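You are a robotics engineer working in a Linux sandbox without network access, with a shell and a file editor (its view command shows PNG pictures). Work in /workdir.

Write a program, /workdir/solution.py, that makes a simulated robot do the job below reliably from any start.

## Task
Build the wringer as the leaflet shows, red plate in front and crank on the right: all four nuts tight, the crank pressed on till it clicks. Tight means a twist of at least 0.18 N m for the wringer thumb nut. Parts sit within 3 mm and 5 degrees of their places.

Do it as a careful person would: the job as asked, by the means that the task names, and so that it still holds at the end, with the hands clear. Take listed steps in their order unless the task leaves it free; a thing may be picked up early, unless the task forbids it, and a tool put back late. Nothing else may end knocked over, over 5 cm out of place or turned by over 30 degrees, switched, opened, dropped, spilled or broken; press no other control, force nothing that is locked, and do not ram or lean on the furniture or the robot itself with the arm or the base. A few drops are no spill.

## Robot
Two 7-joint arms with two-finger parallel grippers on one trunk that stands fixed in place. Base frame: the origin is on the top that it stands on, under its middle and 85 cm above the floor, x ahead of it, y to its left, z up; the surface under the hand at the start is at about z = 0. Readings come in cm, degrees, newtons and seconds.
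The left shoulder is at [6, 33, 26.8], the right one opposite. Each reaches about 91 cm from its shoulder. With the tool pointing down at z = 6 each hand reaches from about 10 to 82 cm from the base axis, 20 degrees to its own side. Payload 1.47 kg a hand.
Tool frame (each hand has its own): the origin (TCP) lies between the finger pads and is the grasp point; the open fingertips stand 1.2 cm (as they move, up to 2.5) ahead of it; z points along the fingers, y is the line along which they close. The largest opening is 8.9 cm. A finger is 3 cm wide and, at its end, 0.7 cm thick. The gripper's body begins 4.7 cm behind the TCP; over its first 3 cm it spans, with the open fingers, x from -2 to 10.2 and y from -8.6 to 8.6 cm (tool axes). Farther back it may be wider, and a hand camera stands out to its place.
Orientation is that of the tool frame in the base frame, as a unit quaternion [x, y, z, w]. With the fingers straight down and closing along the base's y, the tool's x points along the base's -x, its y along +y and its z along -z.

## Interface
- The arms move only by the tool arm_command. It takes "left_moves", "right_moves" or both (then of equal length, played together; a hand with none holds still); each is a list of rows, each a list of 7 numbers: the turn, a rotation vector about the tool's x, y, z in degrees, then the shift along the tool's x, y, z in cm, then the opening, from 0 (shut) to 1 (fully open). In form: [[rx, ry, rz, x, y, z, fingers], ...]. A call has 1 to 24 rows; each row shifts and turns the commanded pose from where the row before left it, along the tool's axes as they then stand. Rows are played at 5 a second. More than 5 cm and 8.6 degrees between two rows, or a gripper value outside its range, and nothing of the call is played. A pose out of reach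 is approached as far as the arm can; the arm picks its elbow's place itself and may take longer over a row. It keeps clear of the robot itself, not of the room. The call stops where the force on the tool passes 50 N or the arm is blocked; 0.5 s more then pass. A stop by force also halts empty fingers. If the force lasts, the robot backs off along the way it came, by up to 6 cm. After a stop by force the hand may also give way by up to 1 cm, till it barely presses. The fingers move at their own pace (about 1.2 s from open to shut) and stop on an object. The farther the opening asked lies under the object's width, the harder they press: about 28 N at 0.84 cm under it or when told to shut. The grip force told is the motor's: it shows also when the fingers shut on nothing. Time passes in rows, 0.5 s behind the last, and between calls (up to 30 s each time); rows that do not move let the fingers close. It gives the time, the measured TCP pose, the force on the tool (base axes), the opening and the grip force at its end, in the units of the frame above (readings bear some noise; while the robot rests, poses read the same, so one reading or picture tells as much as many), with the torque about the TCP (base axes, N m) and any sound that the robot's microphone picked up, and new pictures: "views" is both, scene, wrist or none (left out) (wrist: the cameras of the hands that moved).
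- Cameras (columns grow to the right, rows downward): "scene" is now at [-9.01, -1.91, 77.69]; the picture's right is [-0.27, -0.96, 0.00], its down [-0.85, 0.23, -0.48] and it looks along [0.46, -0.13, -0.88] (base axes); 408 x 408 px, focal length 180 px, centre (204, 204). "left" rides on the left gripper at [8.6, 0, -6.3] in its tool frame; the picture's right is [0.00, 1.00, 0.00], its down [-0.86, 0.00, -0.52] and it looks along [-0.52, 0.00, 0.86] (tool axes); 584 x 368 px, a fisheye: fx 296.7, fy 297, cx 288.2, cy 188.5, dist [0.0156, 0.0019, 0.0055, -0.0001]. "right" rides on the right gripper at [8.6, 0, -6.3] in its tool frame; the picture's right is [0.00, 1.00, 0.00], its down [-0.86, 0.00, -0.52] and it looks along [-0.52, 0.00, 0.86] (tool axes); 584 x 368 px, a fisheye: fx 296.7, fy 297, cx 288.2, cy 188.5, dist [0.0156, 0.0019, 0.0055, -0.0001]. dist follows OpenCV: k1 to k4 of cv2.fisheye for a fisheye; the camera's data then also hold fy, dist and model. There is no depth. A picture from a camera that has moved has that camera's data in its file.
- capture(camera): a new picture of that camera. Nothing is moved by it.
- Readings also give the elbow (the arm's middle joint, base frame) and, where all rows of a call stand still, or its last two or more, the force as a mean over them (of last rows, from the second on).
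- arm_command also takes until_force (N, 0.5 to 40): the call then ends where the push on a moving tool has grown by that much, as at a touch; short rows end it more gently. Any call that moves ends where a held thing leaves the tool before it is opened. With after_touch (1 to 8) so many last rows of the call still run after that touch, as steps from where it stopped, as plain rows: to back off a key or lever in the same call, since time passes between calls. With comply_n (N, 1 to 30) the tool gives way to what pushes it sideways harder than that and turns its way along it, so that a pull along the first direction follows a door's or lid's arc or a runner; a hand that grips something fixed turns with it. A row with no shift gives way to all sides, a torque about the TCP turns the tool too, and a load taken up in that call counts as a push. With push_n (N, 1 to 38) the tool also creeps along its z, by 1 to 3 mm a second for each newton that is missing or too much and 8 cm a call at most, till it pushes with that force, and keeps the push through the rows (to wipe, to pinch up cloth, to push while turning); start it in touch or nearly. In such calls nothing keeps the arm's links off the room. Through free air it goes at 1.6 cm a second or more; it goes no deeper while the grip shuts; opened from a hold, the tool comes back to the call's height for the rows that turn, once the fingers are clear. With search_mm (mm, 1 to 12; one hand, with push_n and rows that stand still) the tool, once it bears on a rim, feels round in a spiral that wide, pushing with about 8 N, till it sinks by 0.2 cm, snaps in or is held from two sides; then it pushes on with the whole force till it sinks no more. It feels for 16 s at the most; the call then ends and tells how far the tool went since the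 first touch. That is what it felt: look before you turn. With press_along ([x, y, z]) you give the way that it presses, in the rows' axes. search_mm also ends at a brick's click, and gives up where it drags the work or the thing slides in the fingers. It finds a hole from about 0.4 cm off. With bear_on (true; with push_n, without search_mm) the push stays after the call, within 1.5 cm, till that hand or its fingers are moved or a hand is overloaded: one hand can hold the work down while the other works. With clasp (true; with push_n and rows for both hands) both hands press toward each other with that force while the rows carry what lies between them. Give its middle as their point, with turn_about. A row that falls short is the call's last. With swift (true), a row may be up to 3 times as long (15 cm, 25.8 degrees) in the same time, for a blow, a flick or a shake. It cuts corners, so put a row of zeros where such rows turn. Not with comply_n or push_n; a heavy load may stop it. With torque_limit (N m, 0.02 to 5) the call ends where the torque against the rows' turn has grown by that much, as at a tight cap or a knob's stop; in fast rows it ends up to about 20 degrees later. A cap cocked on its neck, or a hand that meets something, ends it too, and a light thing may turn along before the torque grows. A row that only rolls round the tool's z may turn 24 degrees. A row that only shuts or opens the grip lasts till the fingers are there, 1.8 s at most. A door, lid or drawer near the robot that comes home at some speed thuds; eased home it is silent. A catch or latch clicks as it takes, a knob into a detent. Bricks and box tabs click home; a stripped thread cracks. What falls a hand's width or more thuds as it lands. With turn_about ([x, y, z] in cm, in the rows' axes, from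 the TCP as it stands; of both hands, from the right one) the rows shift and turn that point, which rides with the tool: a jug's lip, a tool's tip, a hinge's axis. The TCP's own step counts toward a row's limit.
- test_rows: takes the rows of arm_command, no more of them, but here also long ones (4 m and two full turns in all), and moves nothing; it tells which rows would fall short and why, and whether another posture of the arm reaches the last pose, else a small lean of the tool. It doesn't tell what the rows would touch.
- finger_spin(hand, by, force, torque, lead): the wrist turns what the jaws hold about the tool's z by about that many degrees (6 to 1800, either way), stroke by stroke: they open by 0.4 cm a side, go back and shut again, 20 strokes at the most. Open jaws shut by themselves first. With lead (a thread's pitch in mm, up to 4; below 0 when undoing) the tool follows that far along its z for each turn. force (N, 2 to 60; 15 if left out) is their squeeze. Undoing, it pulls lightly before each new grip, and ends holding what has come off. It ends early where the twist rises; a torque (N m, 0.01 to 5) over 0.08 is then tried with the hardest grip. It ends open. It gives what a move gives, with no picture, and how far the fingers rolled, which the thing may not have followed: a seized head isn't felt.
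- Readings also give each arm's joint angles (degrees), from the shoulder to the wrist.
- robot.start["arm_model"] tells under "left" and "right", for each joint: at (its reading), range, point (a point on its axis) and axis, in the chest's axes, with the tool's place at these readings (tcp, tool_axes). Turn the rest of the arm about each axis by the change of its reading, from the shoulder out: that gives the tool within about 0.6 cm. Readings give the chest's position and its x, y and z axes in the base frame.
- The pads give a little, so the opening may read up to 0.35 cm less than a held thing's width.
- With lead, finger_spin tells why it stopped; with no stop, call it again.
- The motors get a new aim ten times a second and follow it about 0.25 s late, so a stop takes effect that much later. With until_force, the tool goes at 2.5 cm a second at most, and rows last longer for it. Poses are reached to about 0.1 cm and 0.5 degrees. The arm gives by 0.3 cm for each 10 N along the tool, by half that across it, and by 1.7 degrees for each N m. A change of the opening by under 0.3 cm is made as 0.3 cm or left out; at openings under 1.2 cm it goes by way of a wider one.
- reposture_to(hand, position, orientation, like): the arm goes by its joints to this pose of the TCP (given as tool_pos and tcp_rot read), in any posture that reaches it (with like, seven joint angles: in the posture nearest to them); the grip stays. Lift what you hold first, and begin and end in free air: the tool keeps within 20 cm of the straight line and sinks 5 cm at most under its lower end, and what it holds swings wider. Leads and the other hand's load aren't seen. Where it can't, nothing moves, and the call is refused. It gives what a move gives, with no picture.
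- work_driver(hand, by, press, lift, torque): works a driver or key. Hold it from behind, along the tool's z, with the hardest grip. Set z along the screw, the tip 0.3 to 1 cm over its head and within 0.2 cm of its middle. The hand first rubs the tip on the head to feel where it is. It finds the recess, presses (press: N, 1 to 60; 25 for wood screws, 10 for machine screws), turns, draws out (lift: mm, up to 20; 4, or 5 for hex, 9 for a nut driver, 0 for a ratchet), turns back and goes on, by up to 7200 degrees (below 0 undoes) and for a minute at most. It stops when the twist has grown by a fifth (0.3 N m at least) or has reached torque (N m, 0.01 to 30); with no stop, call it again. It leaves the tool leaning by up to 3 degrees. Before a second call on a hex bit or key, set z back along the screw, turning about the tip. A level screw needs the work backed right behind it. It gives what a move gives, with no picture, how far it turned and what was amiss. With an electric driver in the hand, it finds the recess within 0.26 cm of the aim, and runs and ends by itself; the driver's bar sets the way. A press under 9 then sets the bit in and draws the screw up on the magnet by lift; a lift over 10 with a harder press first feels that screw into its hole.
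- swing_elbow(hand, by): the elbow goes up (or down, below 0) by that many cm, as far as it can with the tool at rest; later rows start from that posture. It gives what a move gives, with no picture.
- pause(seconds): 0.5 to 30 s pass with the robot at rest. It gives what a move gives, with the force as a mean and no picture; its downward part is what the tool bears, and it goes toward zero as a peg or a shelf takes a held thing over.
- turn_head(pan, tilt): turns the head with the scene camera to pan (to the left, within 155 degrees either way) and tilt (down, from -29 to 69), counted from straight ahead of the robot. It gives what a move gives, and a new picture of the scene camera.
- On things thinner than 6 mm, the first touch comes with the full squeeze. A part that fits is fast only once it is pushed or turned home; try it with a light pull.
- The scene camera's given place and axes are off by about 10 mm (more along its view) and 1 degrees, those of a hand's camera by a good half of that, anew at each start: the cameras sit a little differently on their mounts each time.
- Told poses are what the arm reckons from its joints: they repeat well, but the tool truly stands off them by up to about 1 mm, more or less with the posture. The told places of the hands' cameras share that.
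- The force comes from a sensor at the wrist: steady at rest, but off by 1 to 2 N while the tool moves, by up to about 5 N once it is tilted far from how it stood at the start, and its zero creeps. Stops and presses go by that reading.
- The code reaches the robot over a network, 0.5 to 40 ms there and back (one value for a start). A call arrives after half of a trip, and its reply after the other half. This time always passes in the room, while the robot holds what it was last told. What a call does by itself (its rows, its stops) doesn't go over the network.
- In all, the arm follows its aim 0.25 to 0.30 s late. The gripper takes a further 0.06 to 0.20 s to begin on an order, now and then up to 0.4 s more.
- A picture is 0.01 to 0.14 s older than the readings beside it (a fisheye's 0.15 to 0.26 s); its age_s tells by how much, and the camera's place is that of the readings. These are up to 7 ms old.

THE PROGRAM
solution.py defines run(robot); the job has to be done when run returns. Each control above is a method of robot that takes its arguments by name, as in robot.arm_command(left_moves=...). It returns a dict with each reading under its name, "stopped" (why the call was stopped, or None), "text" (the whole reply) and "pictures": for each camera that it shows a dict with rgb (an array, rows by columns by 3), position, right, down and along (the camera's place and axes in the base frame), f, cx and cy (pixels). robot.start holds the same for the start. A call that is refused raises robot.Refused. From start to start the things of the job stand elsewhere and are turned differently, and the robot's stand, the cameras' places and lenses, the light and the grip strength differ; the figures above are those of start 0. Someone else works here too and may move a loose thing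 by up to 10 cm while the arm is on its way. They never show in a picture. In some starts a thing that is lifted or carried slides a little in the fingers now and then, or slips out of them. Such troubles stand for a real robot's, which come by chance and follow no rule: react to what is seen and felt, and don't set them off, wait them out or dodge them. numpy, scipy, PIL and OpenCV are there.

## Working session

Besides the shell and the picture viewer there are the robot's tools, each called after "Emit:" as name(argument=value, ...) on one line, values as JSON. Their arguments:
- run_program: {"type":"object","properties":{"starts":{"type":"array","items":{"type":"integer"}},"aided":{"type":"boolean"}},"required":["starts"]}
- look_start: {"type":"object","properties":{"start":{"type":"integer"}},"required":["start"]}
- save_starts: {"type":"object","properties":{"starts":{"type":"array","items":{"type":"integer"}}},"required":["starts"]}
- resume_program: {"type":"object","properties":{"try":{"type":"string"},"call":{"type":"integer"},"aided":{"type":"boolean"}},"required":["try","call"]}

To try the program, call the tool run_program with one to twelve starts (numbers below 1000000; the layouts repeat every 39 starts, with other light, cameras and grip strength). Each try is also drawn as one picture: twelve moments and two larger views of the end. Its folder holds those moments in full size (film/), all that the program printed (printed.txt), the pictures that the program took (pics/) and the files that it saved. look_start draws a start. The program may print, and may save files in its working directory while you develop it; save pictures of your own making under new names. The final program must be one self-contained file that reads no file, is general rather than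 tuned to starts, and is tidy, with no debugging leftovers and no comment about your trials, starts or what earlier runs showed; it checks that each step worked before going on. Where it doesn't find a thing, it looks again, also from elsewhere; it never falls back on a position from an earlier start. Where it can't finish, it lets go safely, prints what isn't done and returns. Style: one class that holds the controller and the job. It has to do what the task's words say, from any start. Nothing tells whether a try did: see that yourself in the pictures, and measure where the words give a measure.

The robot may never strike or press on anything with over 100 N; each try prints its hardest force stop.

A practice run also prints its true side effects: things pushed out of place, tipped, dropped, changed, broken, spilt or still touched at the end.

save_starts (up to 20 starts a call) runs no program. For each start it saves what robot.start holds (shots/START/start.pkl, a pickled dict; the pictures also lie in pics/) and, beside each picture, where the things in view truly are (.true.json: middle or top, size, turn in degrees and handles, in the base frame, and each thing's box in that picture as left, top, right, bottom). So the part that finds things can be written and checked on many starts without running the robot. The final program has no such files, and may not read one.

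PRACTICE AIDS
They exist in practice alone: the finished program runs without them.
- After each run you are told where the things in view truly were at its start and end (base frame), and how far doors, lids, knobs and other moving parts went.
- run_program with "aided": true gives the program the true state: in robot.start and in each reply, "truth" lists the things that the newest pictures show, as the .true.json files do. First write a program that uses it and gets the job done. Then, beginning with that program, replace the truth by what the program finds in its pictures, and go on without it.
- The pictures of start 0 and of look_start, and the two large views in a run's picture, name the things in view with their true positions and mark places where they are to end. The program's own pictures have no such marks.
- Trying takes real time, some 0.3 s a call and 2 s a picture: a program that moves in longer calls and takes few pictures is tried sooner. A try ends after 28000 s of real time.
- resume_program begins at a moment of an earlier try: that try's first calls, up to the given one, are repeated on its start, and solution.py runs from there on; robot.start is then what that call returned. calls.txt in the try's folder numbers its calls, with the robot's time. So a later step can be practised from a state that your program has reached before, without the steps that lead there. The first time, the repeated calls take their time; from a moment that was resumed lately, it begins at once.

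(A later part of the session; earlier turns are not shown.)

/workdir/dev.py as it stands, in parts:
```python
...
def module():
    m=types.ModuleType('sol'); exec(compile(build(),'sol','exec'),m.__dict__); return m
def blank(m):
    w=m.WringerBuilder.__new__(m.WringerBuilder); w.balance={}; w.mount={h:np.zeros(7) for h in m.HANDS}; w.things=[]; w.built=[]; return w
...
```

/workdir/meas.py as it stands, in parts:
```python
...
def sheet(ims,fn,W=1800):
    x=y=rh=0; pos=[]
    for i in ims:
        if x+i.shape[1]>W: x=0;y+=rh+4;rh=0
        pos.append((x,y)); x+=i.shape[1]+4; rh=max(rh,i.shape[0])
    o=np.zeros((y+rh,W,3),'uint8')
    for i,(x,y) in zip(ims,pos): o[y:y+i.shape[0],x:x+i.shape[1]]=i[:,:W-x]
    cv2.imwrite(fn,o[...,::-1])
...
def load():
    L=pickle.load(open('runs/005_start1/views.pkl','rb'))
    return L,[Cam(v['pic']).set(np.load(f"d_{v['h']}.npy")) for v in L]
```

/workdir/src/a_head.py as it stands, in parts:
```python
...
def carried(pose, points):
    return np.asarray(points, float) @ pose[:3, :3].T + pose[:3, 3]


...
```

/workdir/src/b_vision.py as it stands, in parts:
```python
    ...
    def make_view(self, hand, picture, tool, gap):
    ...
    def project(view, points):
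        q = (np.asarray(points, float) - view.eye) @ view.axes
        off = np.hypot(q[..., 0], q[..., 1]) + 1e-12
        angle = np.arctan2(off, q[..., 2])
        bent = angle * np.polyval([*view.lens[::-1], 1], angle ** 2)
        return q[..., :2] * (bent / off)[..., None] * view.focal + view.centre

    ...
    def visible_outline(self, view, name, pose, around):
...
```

```bash
cd /workdir && cat geo.py ba1.py t1.py sv.py; cat e4.py
```

```text
import numpy as np, cv2, pickle
from scipy.spatial.transform import Rotation as Rot
from scipy.optimize import least_squares
from scipy.ndimage import gaussian_filter1d
np.set_printoptions(precision=3,suppress=True,linewidth=200)
class Cam:
    def __init__(s,pic):
        s.pic=pic; s.R0=Rot.from_matrix(np.array([pic['right'],pic['down'],pic['along']]).T).as_matrix(); s.p0=np.array(pic['position'],float)
        s.R,s.p=s.R0,s.p0; s.f=np.array([pic['f'],pic['fy']]); s.c=np.array([pic['cx'],pic['cy']]); s.k=np.array(pic['dist'])
        s.img=pic['rgb'].astype(np.float32)
    def set(s,d):
        s.R=s.R0@Rot.from_rotvec(d[:3],degrees=True).as_matrix(); s.p=s.p0+s.R0@d[3:6]; return s
    def proj(s,P):
        q=(np.asarray(P,float)-s.p)@s.R; r=np.hypot(q[...,0],q[...,1])+1e-12; t=np.arctan2(r,q[...,2]); t2=t*t; k=s.k
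        td=t*(1+t2*(k[0]+t2*(k[1]+t2*(k[2]+t2*k[3]))))
        return q[...,:2]*(td/r)[...,None]*s.f+s.c
    def ray(s,uv):
        m=(np.asarray(uv,float)-s.c)/s.f; td=np.linalg.norm(m,axis=-1)+1e-12; t=td.copy(); k=s.k
        for _ in range(8):
            t2=t*t; t=td/(1+t2*(k[0]+t2*(k[1]+t2*(k[2]+t2*k[3]))))
        return np.concatenate([m*(np.sin(t)/td)[...,None],np.cos(t)[...,None]],-1)@s.R.T
    def hit(s,uv,z):
        d=s.ray(uv); return s.p+d*((z-s.p[2])/d[...,2])[...,None]
    def samp(s,P,img=None,interp=cv2.INTER_CUBIC):
        uv=s.proj(P).astype(np.float32)
        return cv2.remap(s.img if img is None else img,uv[...,0],uv[...,1],interp)
    def ortho(s,o,ex,ey,w,h,res):
        a=np.arange(-w,w+res/2,res); b=np.arange(-h,h+res/2,res)
        P=np.array(o,float)+a[None,:,None]*np.array(ex,float)+b[:,None,None]*np.array(ey,float)
        return s.samp(P),P
def hole(c,C,r=.47,search=1.2):
    im,P=c.ortho(C,[1,0,0],[0,1,0],search+1,search+1,.05)
    uv=c.proj(P)
    if uv[...,0].min()<0 or uv[...,1].min()<0 or uv[...,0].max()>583 or uv[...,1].max()>367: return None
    g=np.log(im.max(2).clip(1)+10); a=np.arange(-16,17)*.05; d=np.hypot(*np.meshgrid(a,a))
    T=(d>r).astype(np.float32); T[d>r*1.7]=T[d<=r*1.7].mean()
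    m=cv2.matchTemplate(g,T,cv2.TM_CCOEFF_NORMED); i,j=np.unravel_index(m.argmax(),m.shape)
    if m.max()<.6: return None
    C=P[i+16,j+16].copy(); an=np.linspace(0,2*np.pi,32,endpoint=False); U=np.stack([np.cos(an),np.sin(an),0*an],1); t=np.arange(r-.3,r+.3,.01)
    for it in range(3):
        pr=c.samp(C+U[:,None]*t[None,:,None]).max(2); gr=gaussian_filter1d(pr,4,axis=1,order=1); rr=t[gr.argmax(1)]
        A=np.c_[U[:,:2],np.ones(32)]; w=np.ones(32)
        for _ in range(5):
            x=np.linalg.lstsq(A*w[:,None],rr*w,rcond=None)[0]; e=rr-A@x; w=1/np.sqrt(1+(e/.03)**2)
        C[:2]+=x[:2]
    if np.median(abs(e))>.025: return None
    return c.proj(C),x[2]
from geo import *
L=pickle.load(open('runs/005_start1/views.pkl','rb'))
def pts(h):
    y=25.7 if h=='left' else -57.7; sg=1 if h=='left' else -1
    P=[[x,y+d,z] for x,z in((49,4.3),(43.5,4.3),(37.7,1.4)) for d in(-2.6,2.6)]
    P+=[[31.5,y+sg*d,2.6] for d in(-2.7,2.5)]+[[25,y+sg*d,1.8] for d in(-3,2.5)]
    if h=='left':P+=[[36.5+a,15.7+d,1.2] for a in(-11.6,11.6) for d in(-2.6,2.6)]
    return np.array(P)
for h,idx in(('left',list(range(11))+[43,44,45]),('right',list(range(11,30)))):
  for mode in ('cam','tool'):
    cams=[Cam(L[i]['pic']) for i in idx]; P0=pts(h); d=np.zeros(6)
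    if mode=='tool':
        M=np.mean([c.R0.T@L[i]['R'] for c,i in zip(cams,idx)],0)
        for c,i in zip(cams,idx): c.p0=L[i]['p']+c.R0@M@np.array([8.6,0,-6.26])
    for rnd in range(2):
        obs=[]
        for k,c in enumerate(cams):
            c.set(d)
            for j,p in enumerate(P0):
                o=hole(c,p,search=1.3 if rnd==0 else .3)
                if o: obs.append((k,j,*o))
        K=np.array([o[0] for o in obs]);J=np.array([o[1] for o in obs]);UV=np.array([o[2] for o in obs]);rad=np.array([o[3] for o in obs])
        def res(x):
            P=x[6:].reshape(-1,3); out=np.zeros_like(UV)
            for k,c in enumerate(cams): out[K==k]=c.set(x[:6]).proj(P[J[K==k]])-UV[K==k]
            return out.ravel()
        r=least_squares(res,np.r_[d,P0.ravel()],loss='cauchy',f_scale=.7 if rnd else 3); d=r.x[:6];P0=r.x[6:].reshape(-1,3)
    e=res(r.x).reshape(-1,2)
    print(h,mode,len(obs),d,'med',np.median(np.linalg.norm(e,axis=1)))
    if mode=='cam':
        print(np.c_[P0,[np.median(rad[J==j]) for j in range(len(P0))]]); np.save(f'd_{h}.npy',d)
        print([tuple(np.round(np.median(e[K==k],0),2).tolist()) for k in np.unique(K)])
    else: print(P0.mean(0))
from dev import *
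m=module(); w=blank(m); F=m.frame; NS=m.SimpleNamespace
L=pickle.load(open('runs/005_start1/views.pkl','rb'))
for h in m.HANDS: w.mount[h]=np.r_[np.load(f'd_{h}.npy'),.085]
def V(v):
    T=F(v['p']);T[:3,:3]=v['R']; return w.make_view(v['h'],v['pic'],T,v['gap'])
vs=[V(v) for v in L]; print(w.balance)
REST=[.5,.5,.02,.1,.1,3]
items=[('bed',F((32.1,-12.6,0)),[30,31,32,33,34,35,43]),('pan',F((43,-47.7,.4),z=90),[11,12,14,15,17,18]),('block',F((43.5,-57.7,.4),z=90),[11,12,14,15,17,18,27]),
('plate',F((37.7,-57.7,.4),z=90),[11,12,14,15,17,18]),('spring',F((31.5,-55,.4)),[11,12,14,15,17,18,23]),('nut',F((25,-54.7,.4)),[11,12,14,15,17,18,28]),
('cream roller',F((35.9,-39.5,2.5),z=90),[11,12,14,15,17,18,24]),('black roller',F((36.5,7.5,2.5),z=90),[0,1,3,6,7,43,44]),('bridge',F((36.5,15.7,.4),z=90),[0,1,3,4,6,7,43,44]),('crank',F((29.7,-44.9,1.5),y=90),[11,12,14,15,17,18,22,29])]
ims=[]
for n,T,idx in items:
    for i in idx:
        f=w.fit(vs[i],n,T,REST); print(f'{n:13s}',i,f.change[[0,1,2,5]],f'e{f.edges:.2f} h{f.holes:.2f} t{f.tint:.2f} n{f.count}')
        if i in (idx[3],idx[-1]) or i==30: ims.append(draw(vs[i],[f],2 if n in('bed','pan','cream roller','black roller','bridge') else 4,8))
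ims.sort(key=lambda i:-i.shape[0]); sheet(ims,'v/a.png',2000)
import sys,pickle,numpy as np
from PIL import Image,ImageDraw
# sv.py pkl out scale cols idx[:x0,y0,x1,y1]...   (crop in rotated picture)
L=pickle.load(open(sys.argv[1],'rb')); out,sc,cols=sys.argv[2],float(sys.argv[3]),int(sys.argv[4])
ims=[]
for a in sys.argv[5:]:
    i,*c=a.split(':'); im=Image.fromarray(L[int(i)]['pic']['rgb']).rotate(180)
    if c: im=im.crop(tuple(map(int,c[0].split(','))))
    im=im.resize((int(im.width*sc),int(im.height*sc)),Image.BICUBIC); ImageDraw.Draw(im).text((3,3),i,fill=(255,255,0)); ims.append(im)
w=max(i.width for i in ims);h=max(i.height for i in ims)
o=Image.new('RGB',(w*cols,h*((len(ims)+cols-1)//cols)))
for k,i in enumerate(ims): o.paste(i,(w*(k%cols),h*(k//cols)))
o.save(out)
def run(robot):
    b=B(robot); np.set_printoptions(precision=3,suppress=True,linewidth=200)
    h='right'; R=rz(90)@DOWN
    b.go('left',[35,25,32],rz(90)@DOWN); b.go('left',[35,25,32],rz(180)@DOWN)
    b.go(h,[35,-45,30],R); b.go(h,[32,-24,24],R)
    def rd():
        p,Q=b.pose(h); return np.r_[p-[32,-24,24],Rot.from_matrix(Q@R.T).as_rotvec(degrees=True)]
    def mv(*rows): b.st=robot.arm_command(right_moves=[list(r)+[1] for r in rows])
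    for ax,d in ((3,.02),(4,.02),(2,.1)):
        out=[]
        for k in list(range(8))+list(range(6,-1,-1)):
            r=np.zeros(6); r[ax]=d*k; r[5]=1
            mv(r); out.append(rd()); r2=-r; mv(r2)
        out=np.array(out); print('axis',ax); print(out[:,[0,1,5]].T)
    out=[]
    for k in range(14): mv([0,0,0,0,0,.25]); out.append(rd())
    print(np.array(out).T)
    mv([0,0,0,0,0,-3.5])
    out=[]
    for k in range(14): mv([0,0,.1,0,0,0]); out.append(rd()); out[-1][4]=b.st['right_joint angles'][6]
    print(np.array(out)[:,4:].T)
    b.go(h,[38,-20,30],rz(180)@DOWN)
    for g in (.85,.25):
      b.go(h,[38,-20,30],rz(180)@DOWN,g=g); b.st=robot.arm_command(right_moves=[[0,0,0,0,0,0,g]]); b.shot(h)
      b.look('left',[40,-20,36],32,270,45,low=0); 
      b.go(h,[38,-20,30],rz(90)@DOWN); b.shot(h); b.shot('left')
      b.go(h,[38,-20,30],rz(270-60)@DOWN); b.go(h,[38,-20,30],rz(270)@DOWN); b.shot(h); b.shot('left')
    b.dump()
```

```bash
cd /workdir && ls start0/pics pics shots/1 shots/1/pics runs/006_start1 v; cat meas.py; python t1.py | head -80
```

```text
pics:

runs/006_start1:
calls.txt
film
film.png
pics
printed.txt
solution.py
views.pkl

shots/1:
pics
start.pkl

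shots/1/pics:
000_left.json
000_left.png
000_left.true.json
000_right.json
000_right.png
000_right.true.json
000_scene.json
000_scene.png
000_scene.true.json

start0/pics:
000_left.json
000_left.png
000_right.json
000_right.png
000_scene.json
000_scene.png

v:
a.png
b.png
c.png
from geo import *
def grid(c,o,ex,ey,w,h,res,gain=1,step=1):
    im,P=c.ortho(o,ex,ey,w,h,res); im=np.clip(im*gain,0,255).astype('uint8').copy(); H,W=im.shape[:2]
    for a in np.arange(-np.floor(w/step)*step,w,step):
        x=int(round((a+w)/res)); cv2.line(im,(x,0),(x,10),(255,255,0),1); cv2.putText(im,f'{a:g}',(x-6,22),0,.35,(255,255,0))
        for b in np.arange(-np.floor(h/step)*step,h,step):
            y=int(round((b+h)/res)); cv2.drawMarker(im,(x,y),(0,255,255),cv2.MARKER_CROSS,5)
    for b in np.arange(-np.floor(h/step)*step,h,step):
        y=int(round((b+h)/res)); cv2.putText(im,f'{b:g}',(2,y+4),0,.35,(255,255,0))
    return im
def sheet(ims,fn,W=1800):
    x=y=rh=0; pos=[]
    for i in ims:
        if x+i.shape[1]>W: x=0;y+=rh+4;rh=0
        pos.append((x,y)); x+=i.shape[1]+4; rh=max(rh,i.shape[0])
    o=np.zeros((y+rh,W,3),'uint8')
    for i,(x,y) in zip(ims,pos): o[y:y+i.shape[0],x:x+i.shape[1]]=i[:,:W-x]
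    cv2.imwrite(fn,o[...,::-1])
X,Y,Z=np.eye(3)
def load():
    L=pickle.load(open('runs/005_start1/views.pkl','rb'))
    return L,[Cam(v['pic']).set(np.load(f"d_{v['h']}.npy")) for v in L]
{'left': array([0.997, 0.987, 1.017], dtype=float32), 'right': array([0.977, 1.007, 1.017], dtype=float32)}
bed           30 [-0.004  0.097  0.003  0.245] e0.86 h0.00 t0.70 n357
bed           31 [ 0.02  -0.039 -0.001  0.353] e0.82 h0.00 t0.66 n380
bed           32 [ 0.024 -0.003 -0.002  0.24 ] e0.92 h0.00 t0.68 n260
bed           33 [ 0.026 -0.034 -0.014  0.157] e0.90 h0.00 t0.74 n360
bed           34 [ 0.045 -0.006 -0.018  0.182] e0.81 h0.00 t0.74 n435
bed           35 [ 0.09   0.009 -0.015  0.314] e0.82 h0.00 t0.84 n414
bed           43 [ 0.102 -0.044 -0.003  0.335] e0.88 h0.00 t0.49 n195
pan           11 [ 0.028 -0.045  0.004 -0.065] e0.95 h0.00 t1.00 n185
pan           12 [-0.044  0.008  0.006 -0.058] e0.90 h0.00 t0.99 n186
pan           14 [-0.021  0.013  0.004 -0.251] e0.77 h0.00 t0.99 n167
pan           15 [ 0.003  0.009  0.015 -0.175] e0.95 h0.00 t1.00 n228
pan           17 [0.04  0.02  0.004 0.203] e0.93 h0.00 t1.00 n160
pan           18 [-0.004  0.028  0.007  0.052] e0.96 h0.00 t0.90 n136
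block         11 [ 0.07  -0.018 -0.002  0.336] e0.91 h1.00 t0.94 n137
block         12 [ 0.053  0.028 -0.003 -0.112] e0.94 h1.00 t1.00 n125
block         14 [ 0.02   0.014 -0.003 -0.172] e0.82 h1.00 t0.97 n143
block         15 [ 0.016  0.021 -0.003 -0.   ] e0.89 h1.00 t0.92 n161
block         17 [-0.007  0.016 -0.003 -0.015] e0.90 h1.00 t0.98 n140
block         18 [0.037 0.024 0.    0.276] e0.86 h1.00 t0.96 n165
block         27 [-0.034  0.034 -0.009 -0.377] e0.92 h1.00 t0.95 n193
plate         11 [ 0.036 -0.014 -0.001 -0.299] e0.91 h1.00 t1.00 n114
plate         12 [ 0.016  0.024 -0.001  0.133] e0.95 h1.00 t1.00 n113
plate         14 [ 0.     0.036 -0.001 -0.291] e0.97 h1.00 t1.00 n120
plate         15 [-0.011  0.013 -0.001 -0.18 ] e0.94 h1.00 t1.00 n136
plate         17 [-0.003  0.01  -0.001 -0.057] e0.95 h1.00 t1.00 n110
plate         18 [0.017 0.023 0.002 0.079] e0.96 h1.00 t1.00 n135
spring        11 [ 0.057  0.022 -0.     0.   ] e0.89 h0.00 t0.97 n35
spring        12 [ 0.     0.043 -0.     0.   ] e0.76 h0.00 t0.98 n38
spring        14 [ 0.033 -0.04  -0.     0.   ] e0.89 h0.00 t0.96 n35
spring        15 [-0.039 -0.016 -0.     0.   ] e0.98 h0.00 t0.98 n44
spring        17 [-0.13  -0.025 -0.     0.   ] e0.57 h0.00 t0.97 n35
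spring        18 [-0.022  0.001 -0.001  0.   ] e0.93 h0.00 t0.98 n40
spring        23 [ 0.071 -0.14  -0.     0.   ] e0.75 h0.00 t0.94 n52
nut           11 [ 0.011 -0.019 -0.001  0.001] e0.79 h1.00 t0.43 n58
nut           12 [ 0.019  0.023 -0.001  0.001] e0.89 h1.00 t0.96 n65
nut           14 [-0.008  0.013 -0.001  0.001] e0.83 h1.00 t0.88 n59
nut           15 [-0.041  0.004 -0.001  0.001] e0.79 h1.00 t0.81 n67
nut           17 [-0.023  0.037 -0.001  0.   ] e0.83 h1.00 t0.88 n53
nut           18 [-0.018  0.014 -0.001  0.001] e0.82 h1.00 t0.85 n65
nut           28 [-0.044  0.052 -0.002 -0.   ] e0.68 h0.79 t0.78 n136
cream roller  11 [ 0.127  0.038 -0.001  0.017] e0.84 h0.00 t0.97 n248
cream roller  12 [0.086 0.061 0.002 0.16 ] e0.78 h0.00 t0.92 n267
cream roller  14 [ 0.021  0.068 -0.001 -0.039] e0.81 h0.00 t0.83 n216
cream roller  15 [-0.125  0.057  0.006 -0.125] e0.96 h0.00 t0.90 n142
cream roller  17 [-0.075  0.056  0.001 -0.226] e0.80 h0.00 t0.94 n247
cream roller  18 [-0.131  0.064  0.003 -0.262] e0.80 h0.00 t0.72 n221
cream roller  24 [-0.03   0.016  0.016 -0.009] e0.77 h0.00 t0.89 n283
black roller  0 [ 0.286 -0.076  0.     0.022] e0.85 h0.00 t1.00 n161
black roller  1 [ 0.278 -0.05  -0.     0.162] e0.83 h0.00 t1.00 n216
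black roller  3 [-0.083 -0.021 -0.002  0.445] e0.75 h0.00 t1.00 n232
black roller  6 [-0.041 -0.068  0.002  0.188] e0.78 h0.00 t1.00 n203
black roller  7 [-0.054 -0.05  -0.002  0.366] e0.87 h0.00 t1.00 n171
black roller  43 [ 0.086 -0.055 -0.003  0.41 ] e0.74 h0.00 t1.00 n230
black roller  44 [ 0.034 -0.066 -0.014  0.459] e0.72 h0.00 t0.99 n271
bridge        0 [ 0.097 -0.06   0.002  0.115] e0.92 h1.00 t0.97 n441
bridge        1 [ 0.11  -0.03  -0.014  0.05 ] e0.91 h0.97 t0.96 n456
bridge        3 [ 0.088 -0.037 -0.001  0.123] e0.87 h1.00 t0.78 n441
bridge        4 [ 0.073 -0.036 -0.006  0.158] e0.90 h1.00 t0.95 n542
bridge        6 [ 0.103 -0.036 -0.003  0.15 ] e0.92 h1.00 t0.96 n430
bridge        7 [ 0.088 -0.032  0.002  0.156] e0.91 h1.00 t0.95 n534
bridge        43 [ 0.085 -0.056 -0.002  0.155] e0.92 h0.98 t1.00 n532
bridge        44 [ 0.073 -0.112 -0.013  0.24 ] e0.87 h1.00 t0.95 n524
crank         11 [ 0.204 -0.07  -0.001 -0.238] e0.65 h0.00 t0.95 n141
crank         12 [ 0.008 -0.056 -0.001 -0.268] e0.58 h0.00 t0.95 n154
crank         14 [-0.033  0.002 -0.001  1.794] e0.71 h0.00 t0.73 n117
crank         15 [ 0.013 -0.047 -0.002 -0.438] e0.64 h0.00 t0.94 n168
crank         17 [ 0.075 -0.047 -0.001  0.523] e0.72 h0.00 t0.86 n125
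crank         18 [ 0.004 -0.046 -0.001 -0.06 ] e0.60 h0.00 t0.92 n160
crank         22 [ 0.033 -0.099 -0.008  0.154] e0.50 h0.00 t0.93 n388
crank         29 [ 0.112  0.091 -0.006  0.886] e0.52 h0.00 t0.79 n286
```

View /workdir/start0/pics/000_scene.png

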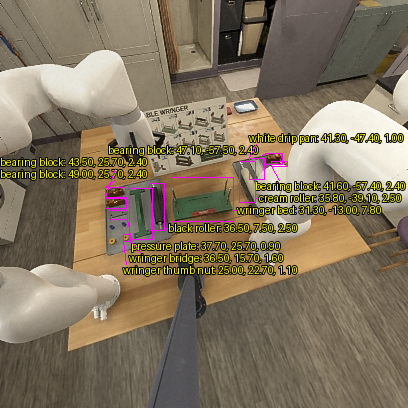

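```bash
cd /workdir && python sv.py runs/005_start1/views.pkl v/a.png 1.5 2 22 29 30 33 34 35 && python sv.py runs/006_start1/views.pkl v/b.png 0.8 4 $(seq 0 23)
```

```text
(no output)
```

View /workdir/v/a.png

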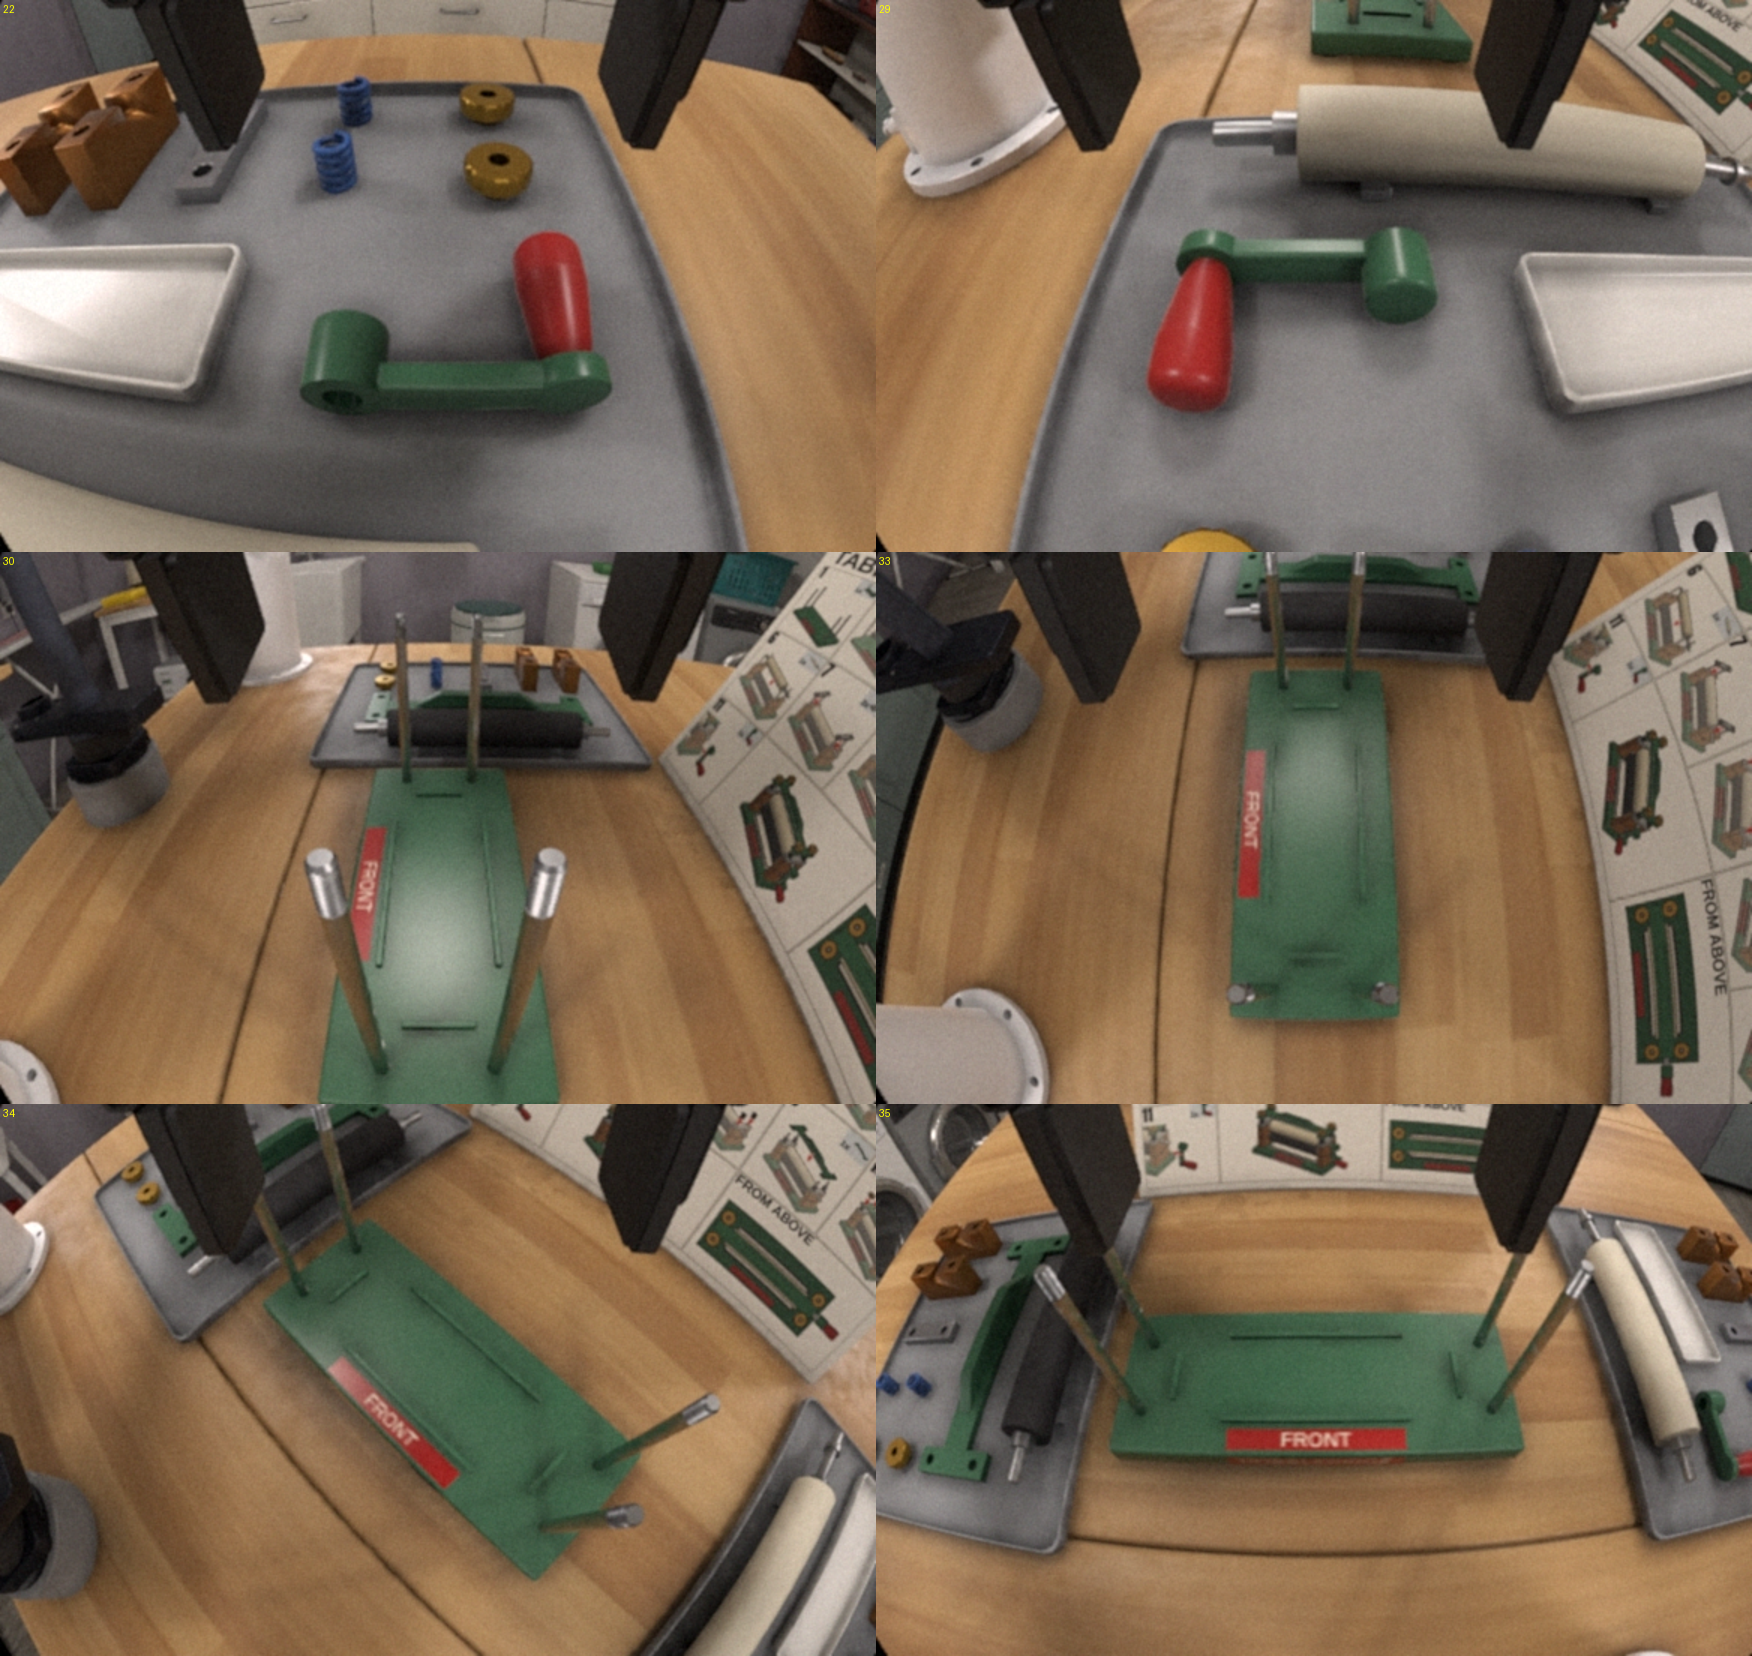

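View /workdir/v/b.png

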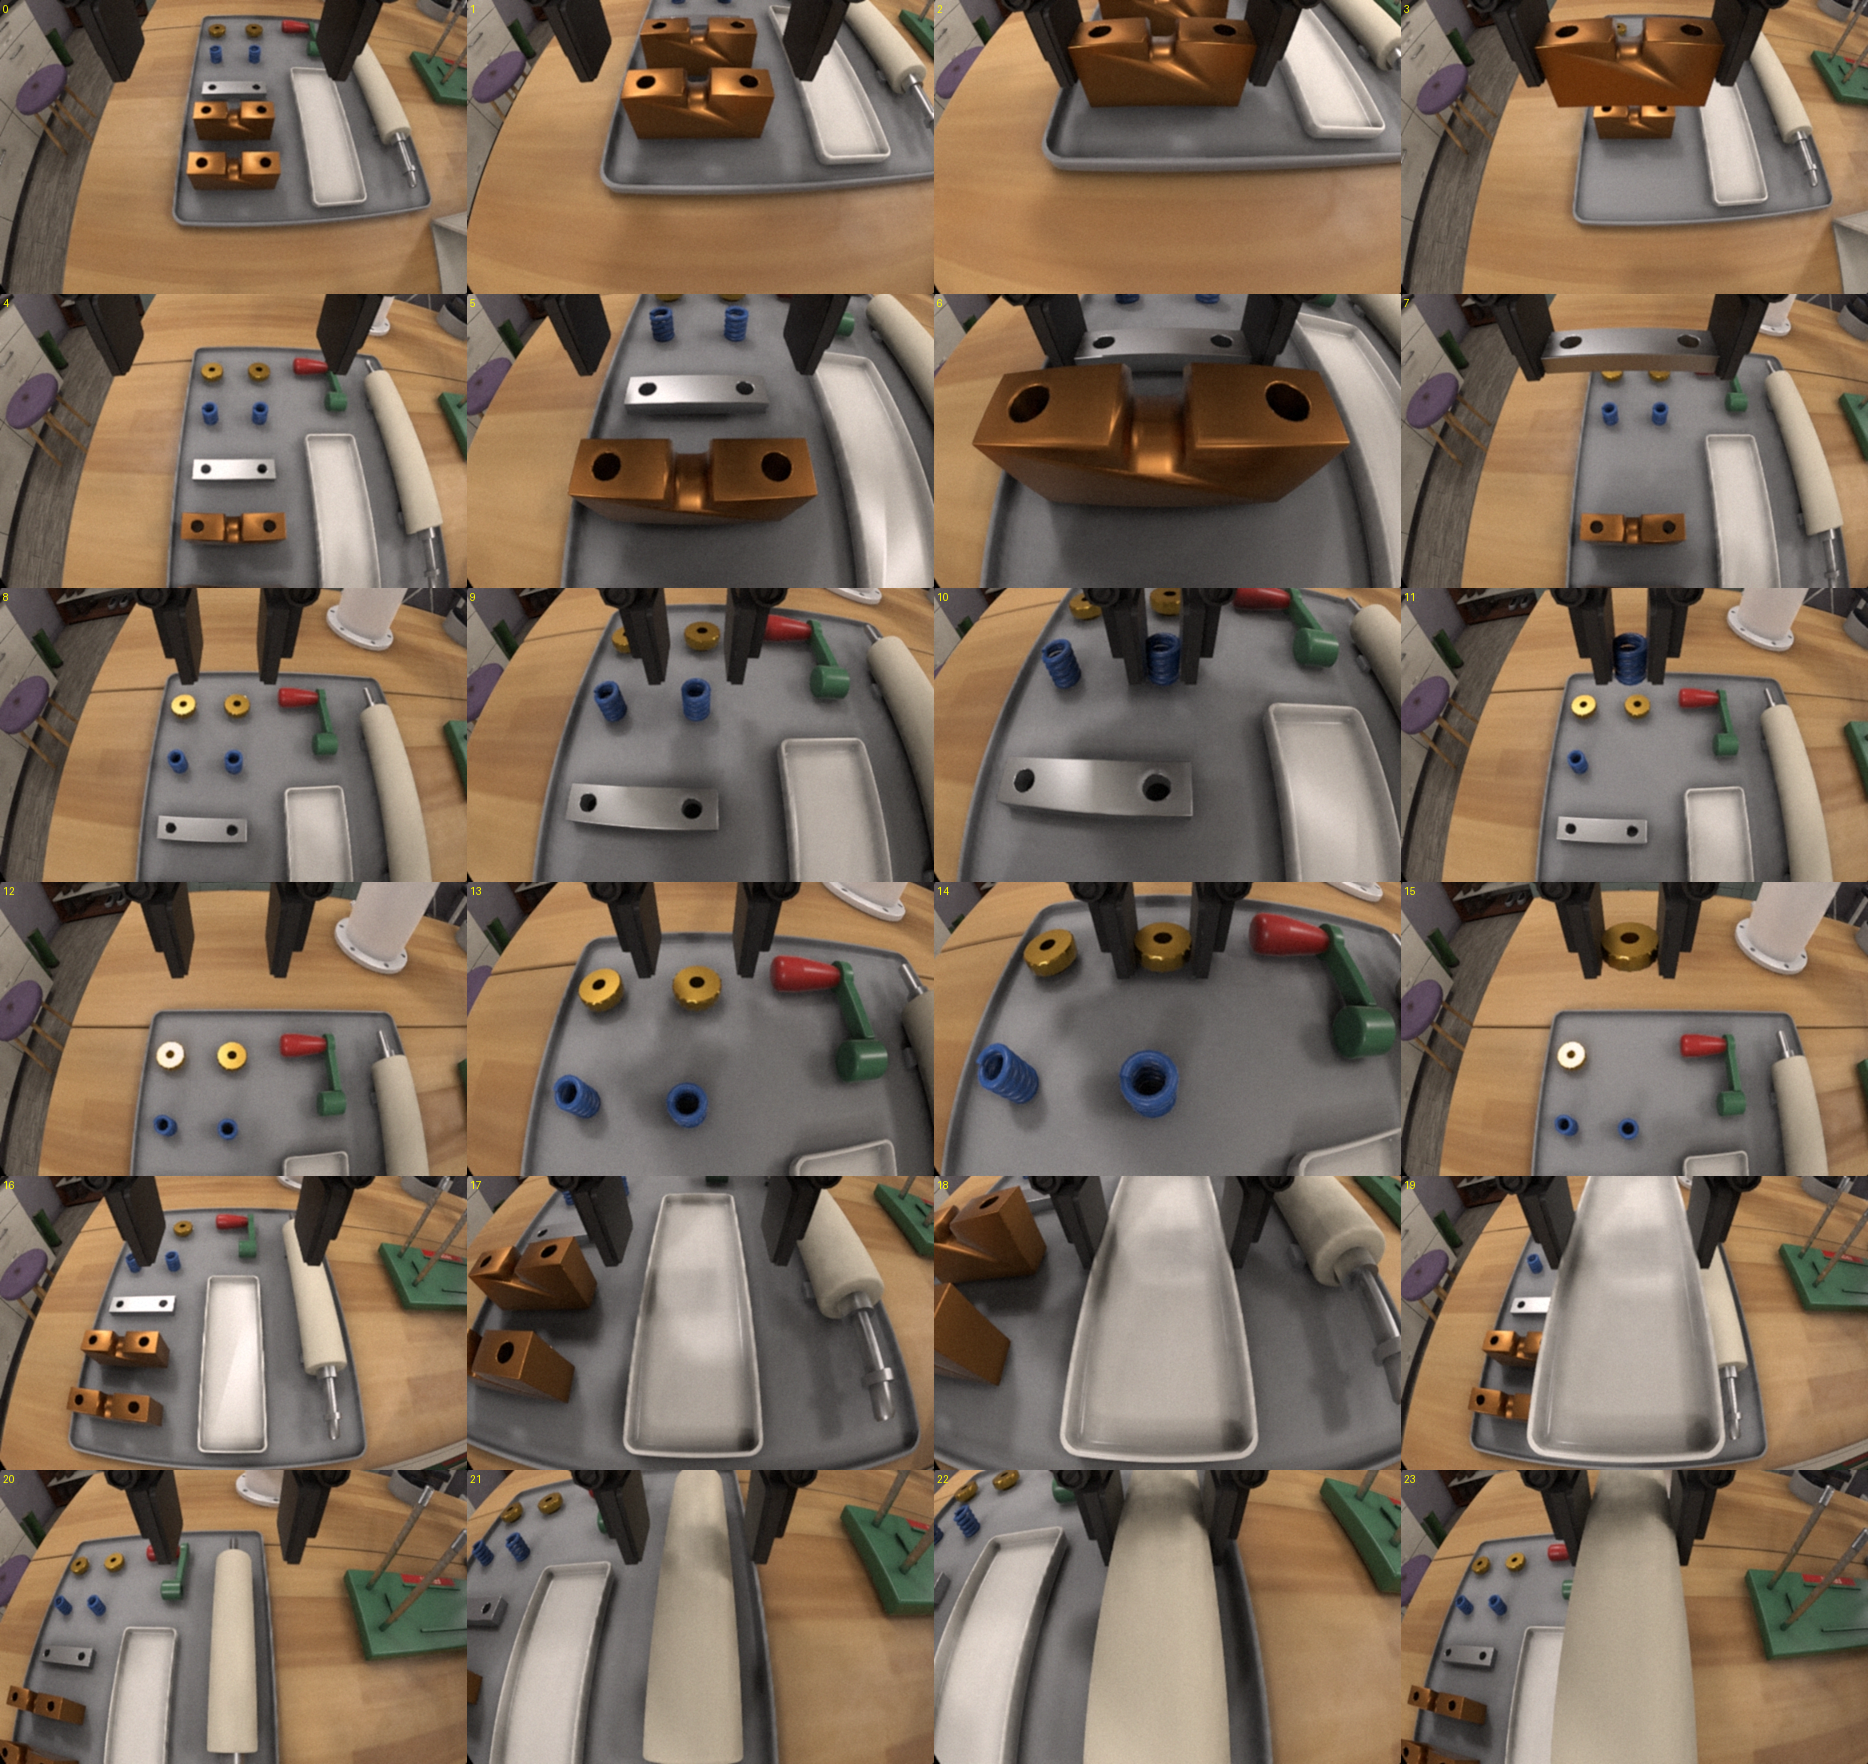

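```bash
cd /workdir && cat > t2.py <<'EOF'
from dev import *
from scipy.optimize import minimize
m=module(); w=blank(m); F=m.frame; NS=m.SimpleNamespace
L=pickle.load(open('runs/005_start1/views.pkl','rb'))+pickle.load(open('runs/006_start1/views.pkl','rb'))
for h in m.HANDS: w.mount[h]=np.r_[np.load(f'd_{h}.npy'),.085]
def V(v):
    T=F(v['p']);T[:3,:3]=v['R']; return w.make_view(v['h'],v['pic'],T,v['gap'])
vs=[V(v) for v in L]; print(len(vs))
def crop(v,P,r,sc):
    c=w.project(v,P); x,y=np.round(c).astype(int); im=np.clip(v.image*1.3,0,255).astype('uint8')
    im=cv2.copyMakeBorder(im,r,r,r,r,0)[y:y+2*r,x:x+2*r]; return cv2.resize(im,None,fx=sc,fy=sc,interpolation=cv2.INTER_CUBIC),np.array([x-r,y-r])
def over(v,name,T,P,r,sc):
    im,o=crop(v,P,r,sc); loc,_,lab=w.visible_outline(v,name,T,())
    for p in w.project(v,m.carried(T,loc)): cv2.circle(im,tuple(int(q*8) for q in (p-o+.5)*sc-.5),10,(255,0,255),-1,cv2.LINE_AA,3)
    return np.ascontiguousarray(im[::-1,::-1])
if __name__=='__main__':
    ims=[]
    T=F((29.75,-44.95,1.5),y=90)
    for i in (22,29): ims.append(over(vs[i],'crank',T,(26.8,-47,1.5),125,3))
    for i in (22,28,46+13,46+14): ims.append(over(vs[i],'nut',F((25,-54.7,.4)),(25,-54.7,1.1),45,5))
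    for i in (22,46+10): ims.append(over(vs[i],'spring',F((31.5,-55,.4)),(31.5,-55,1.4),45,5))
    B=F((32.13,-12.6,0),z=.25)
    for i in (30,31):
      for x in (-2.6,2.6): ims.append(over(vs[i],'bed',B,(32.1+x,-24.1,14.8),45,5))
    sheet(ims,'v/a.png',1900)
EOF
python t2.py
```

```text
71
```

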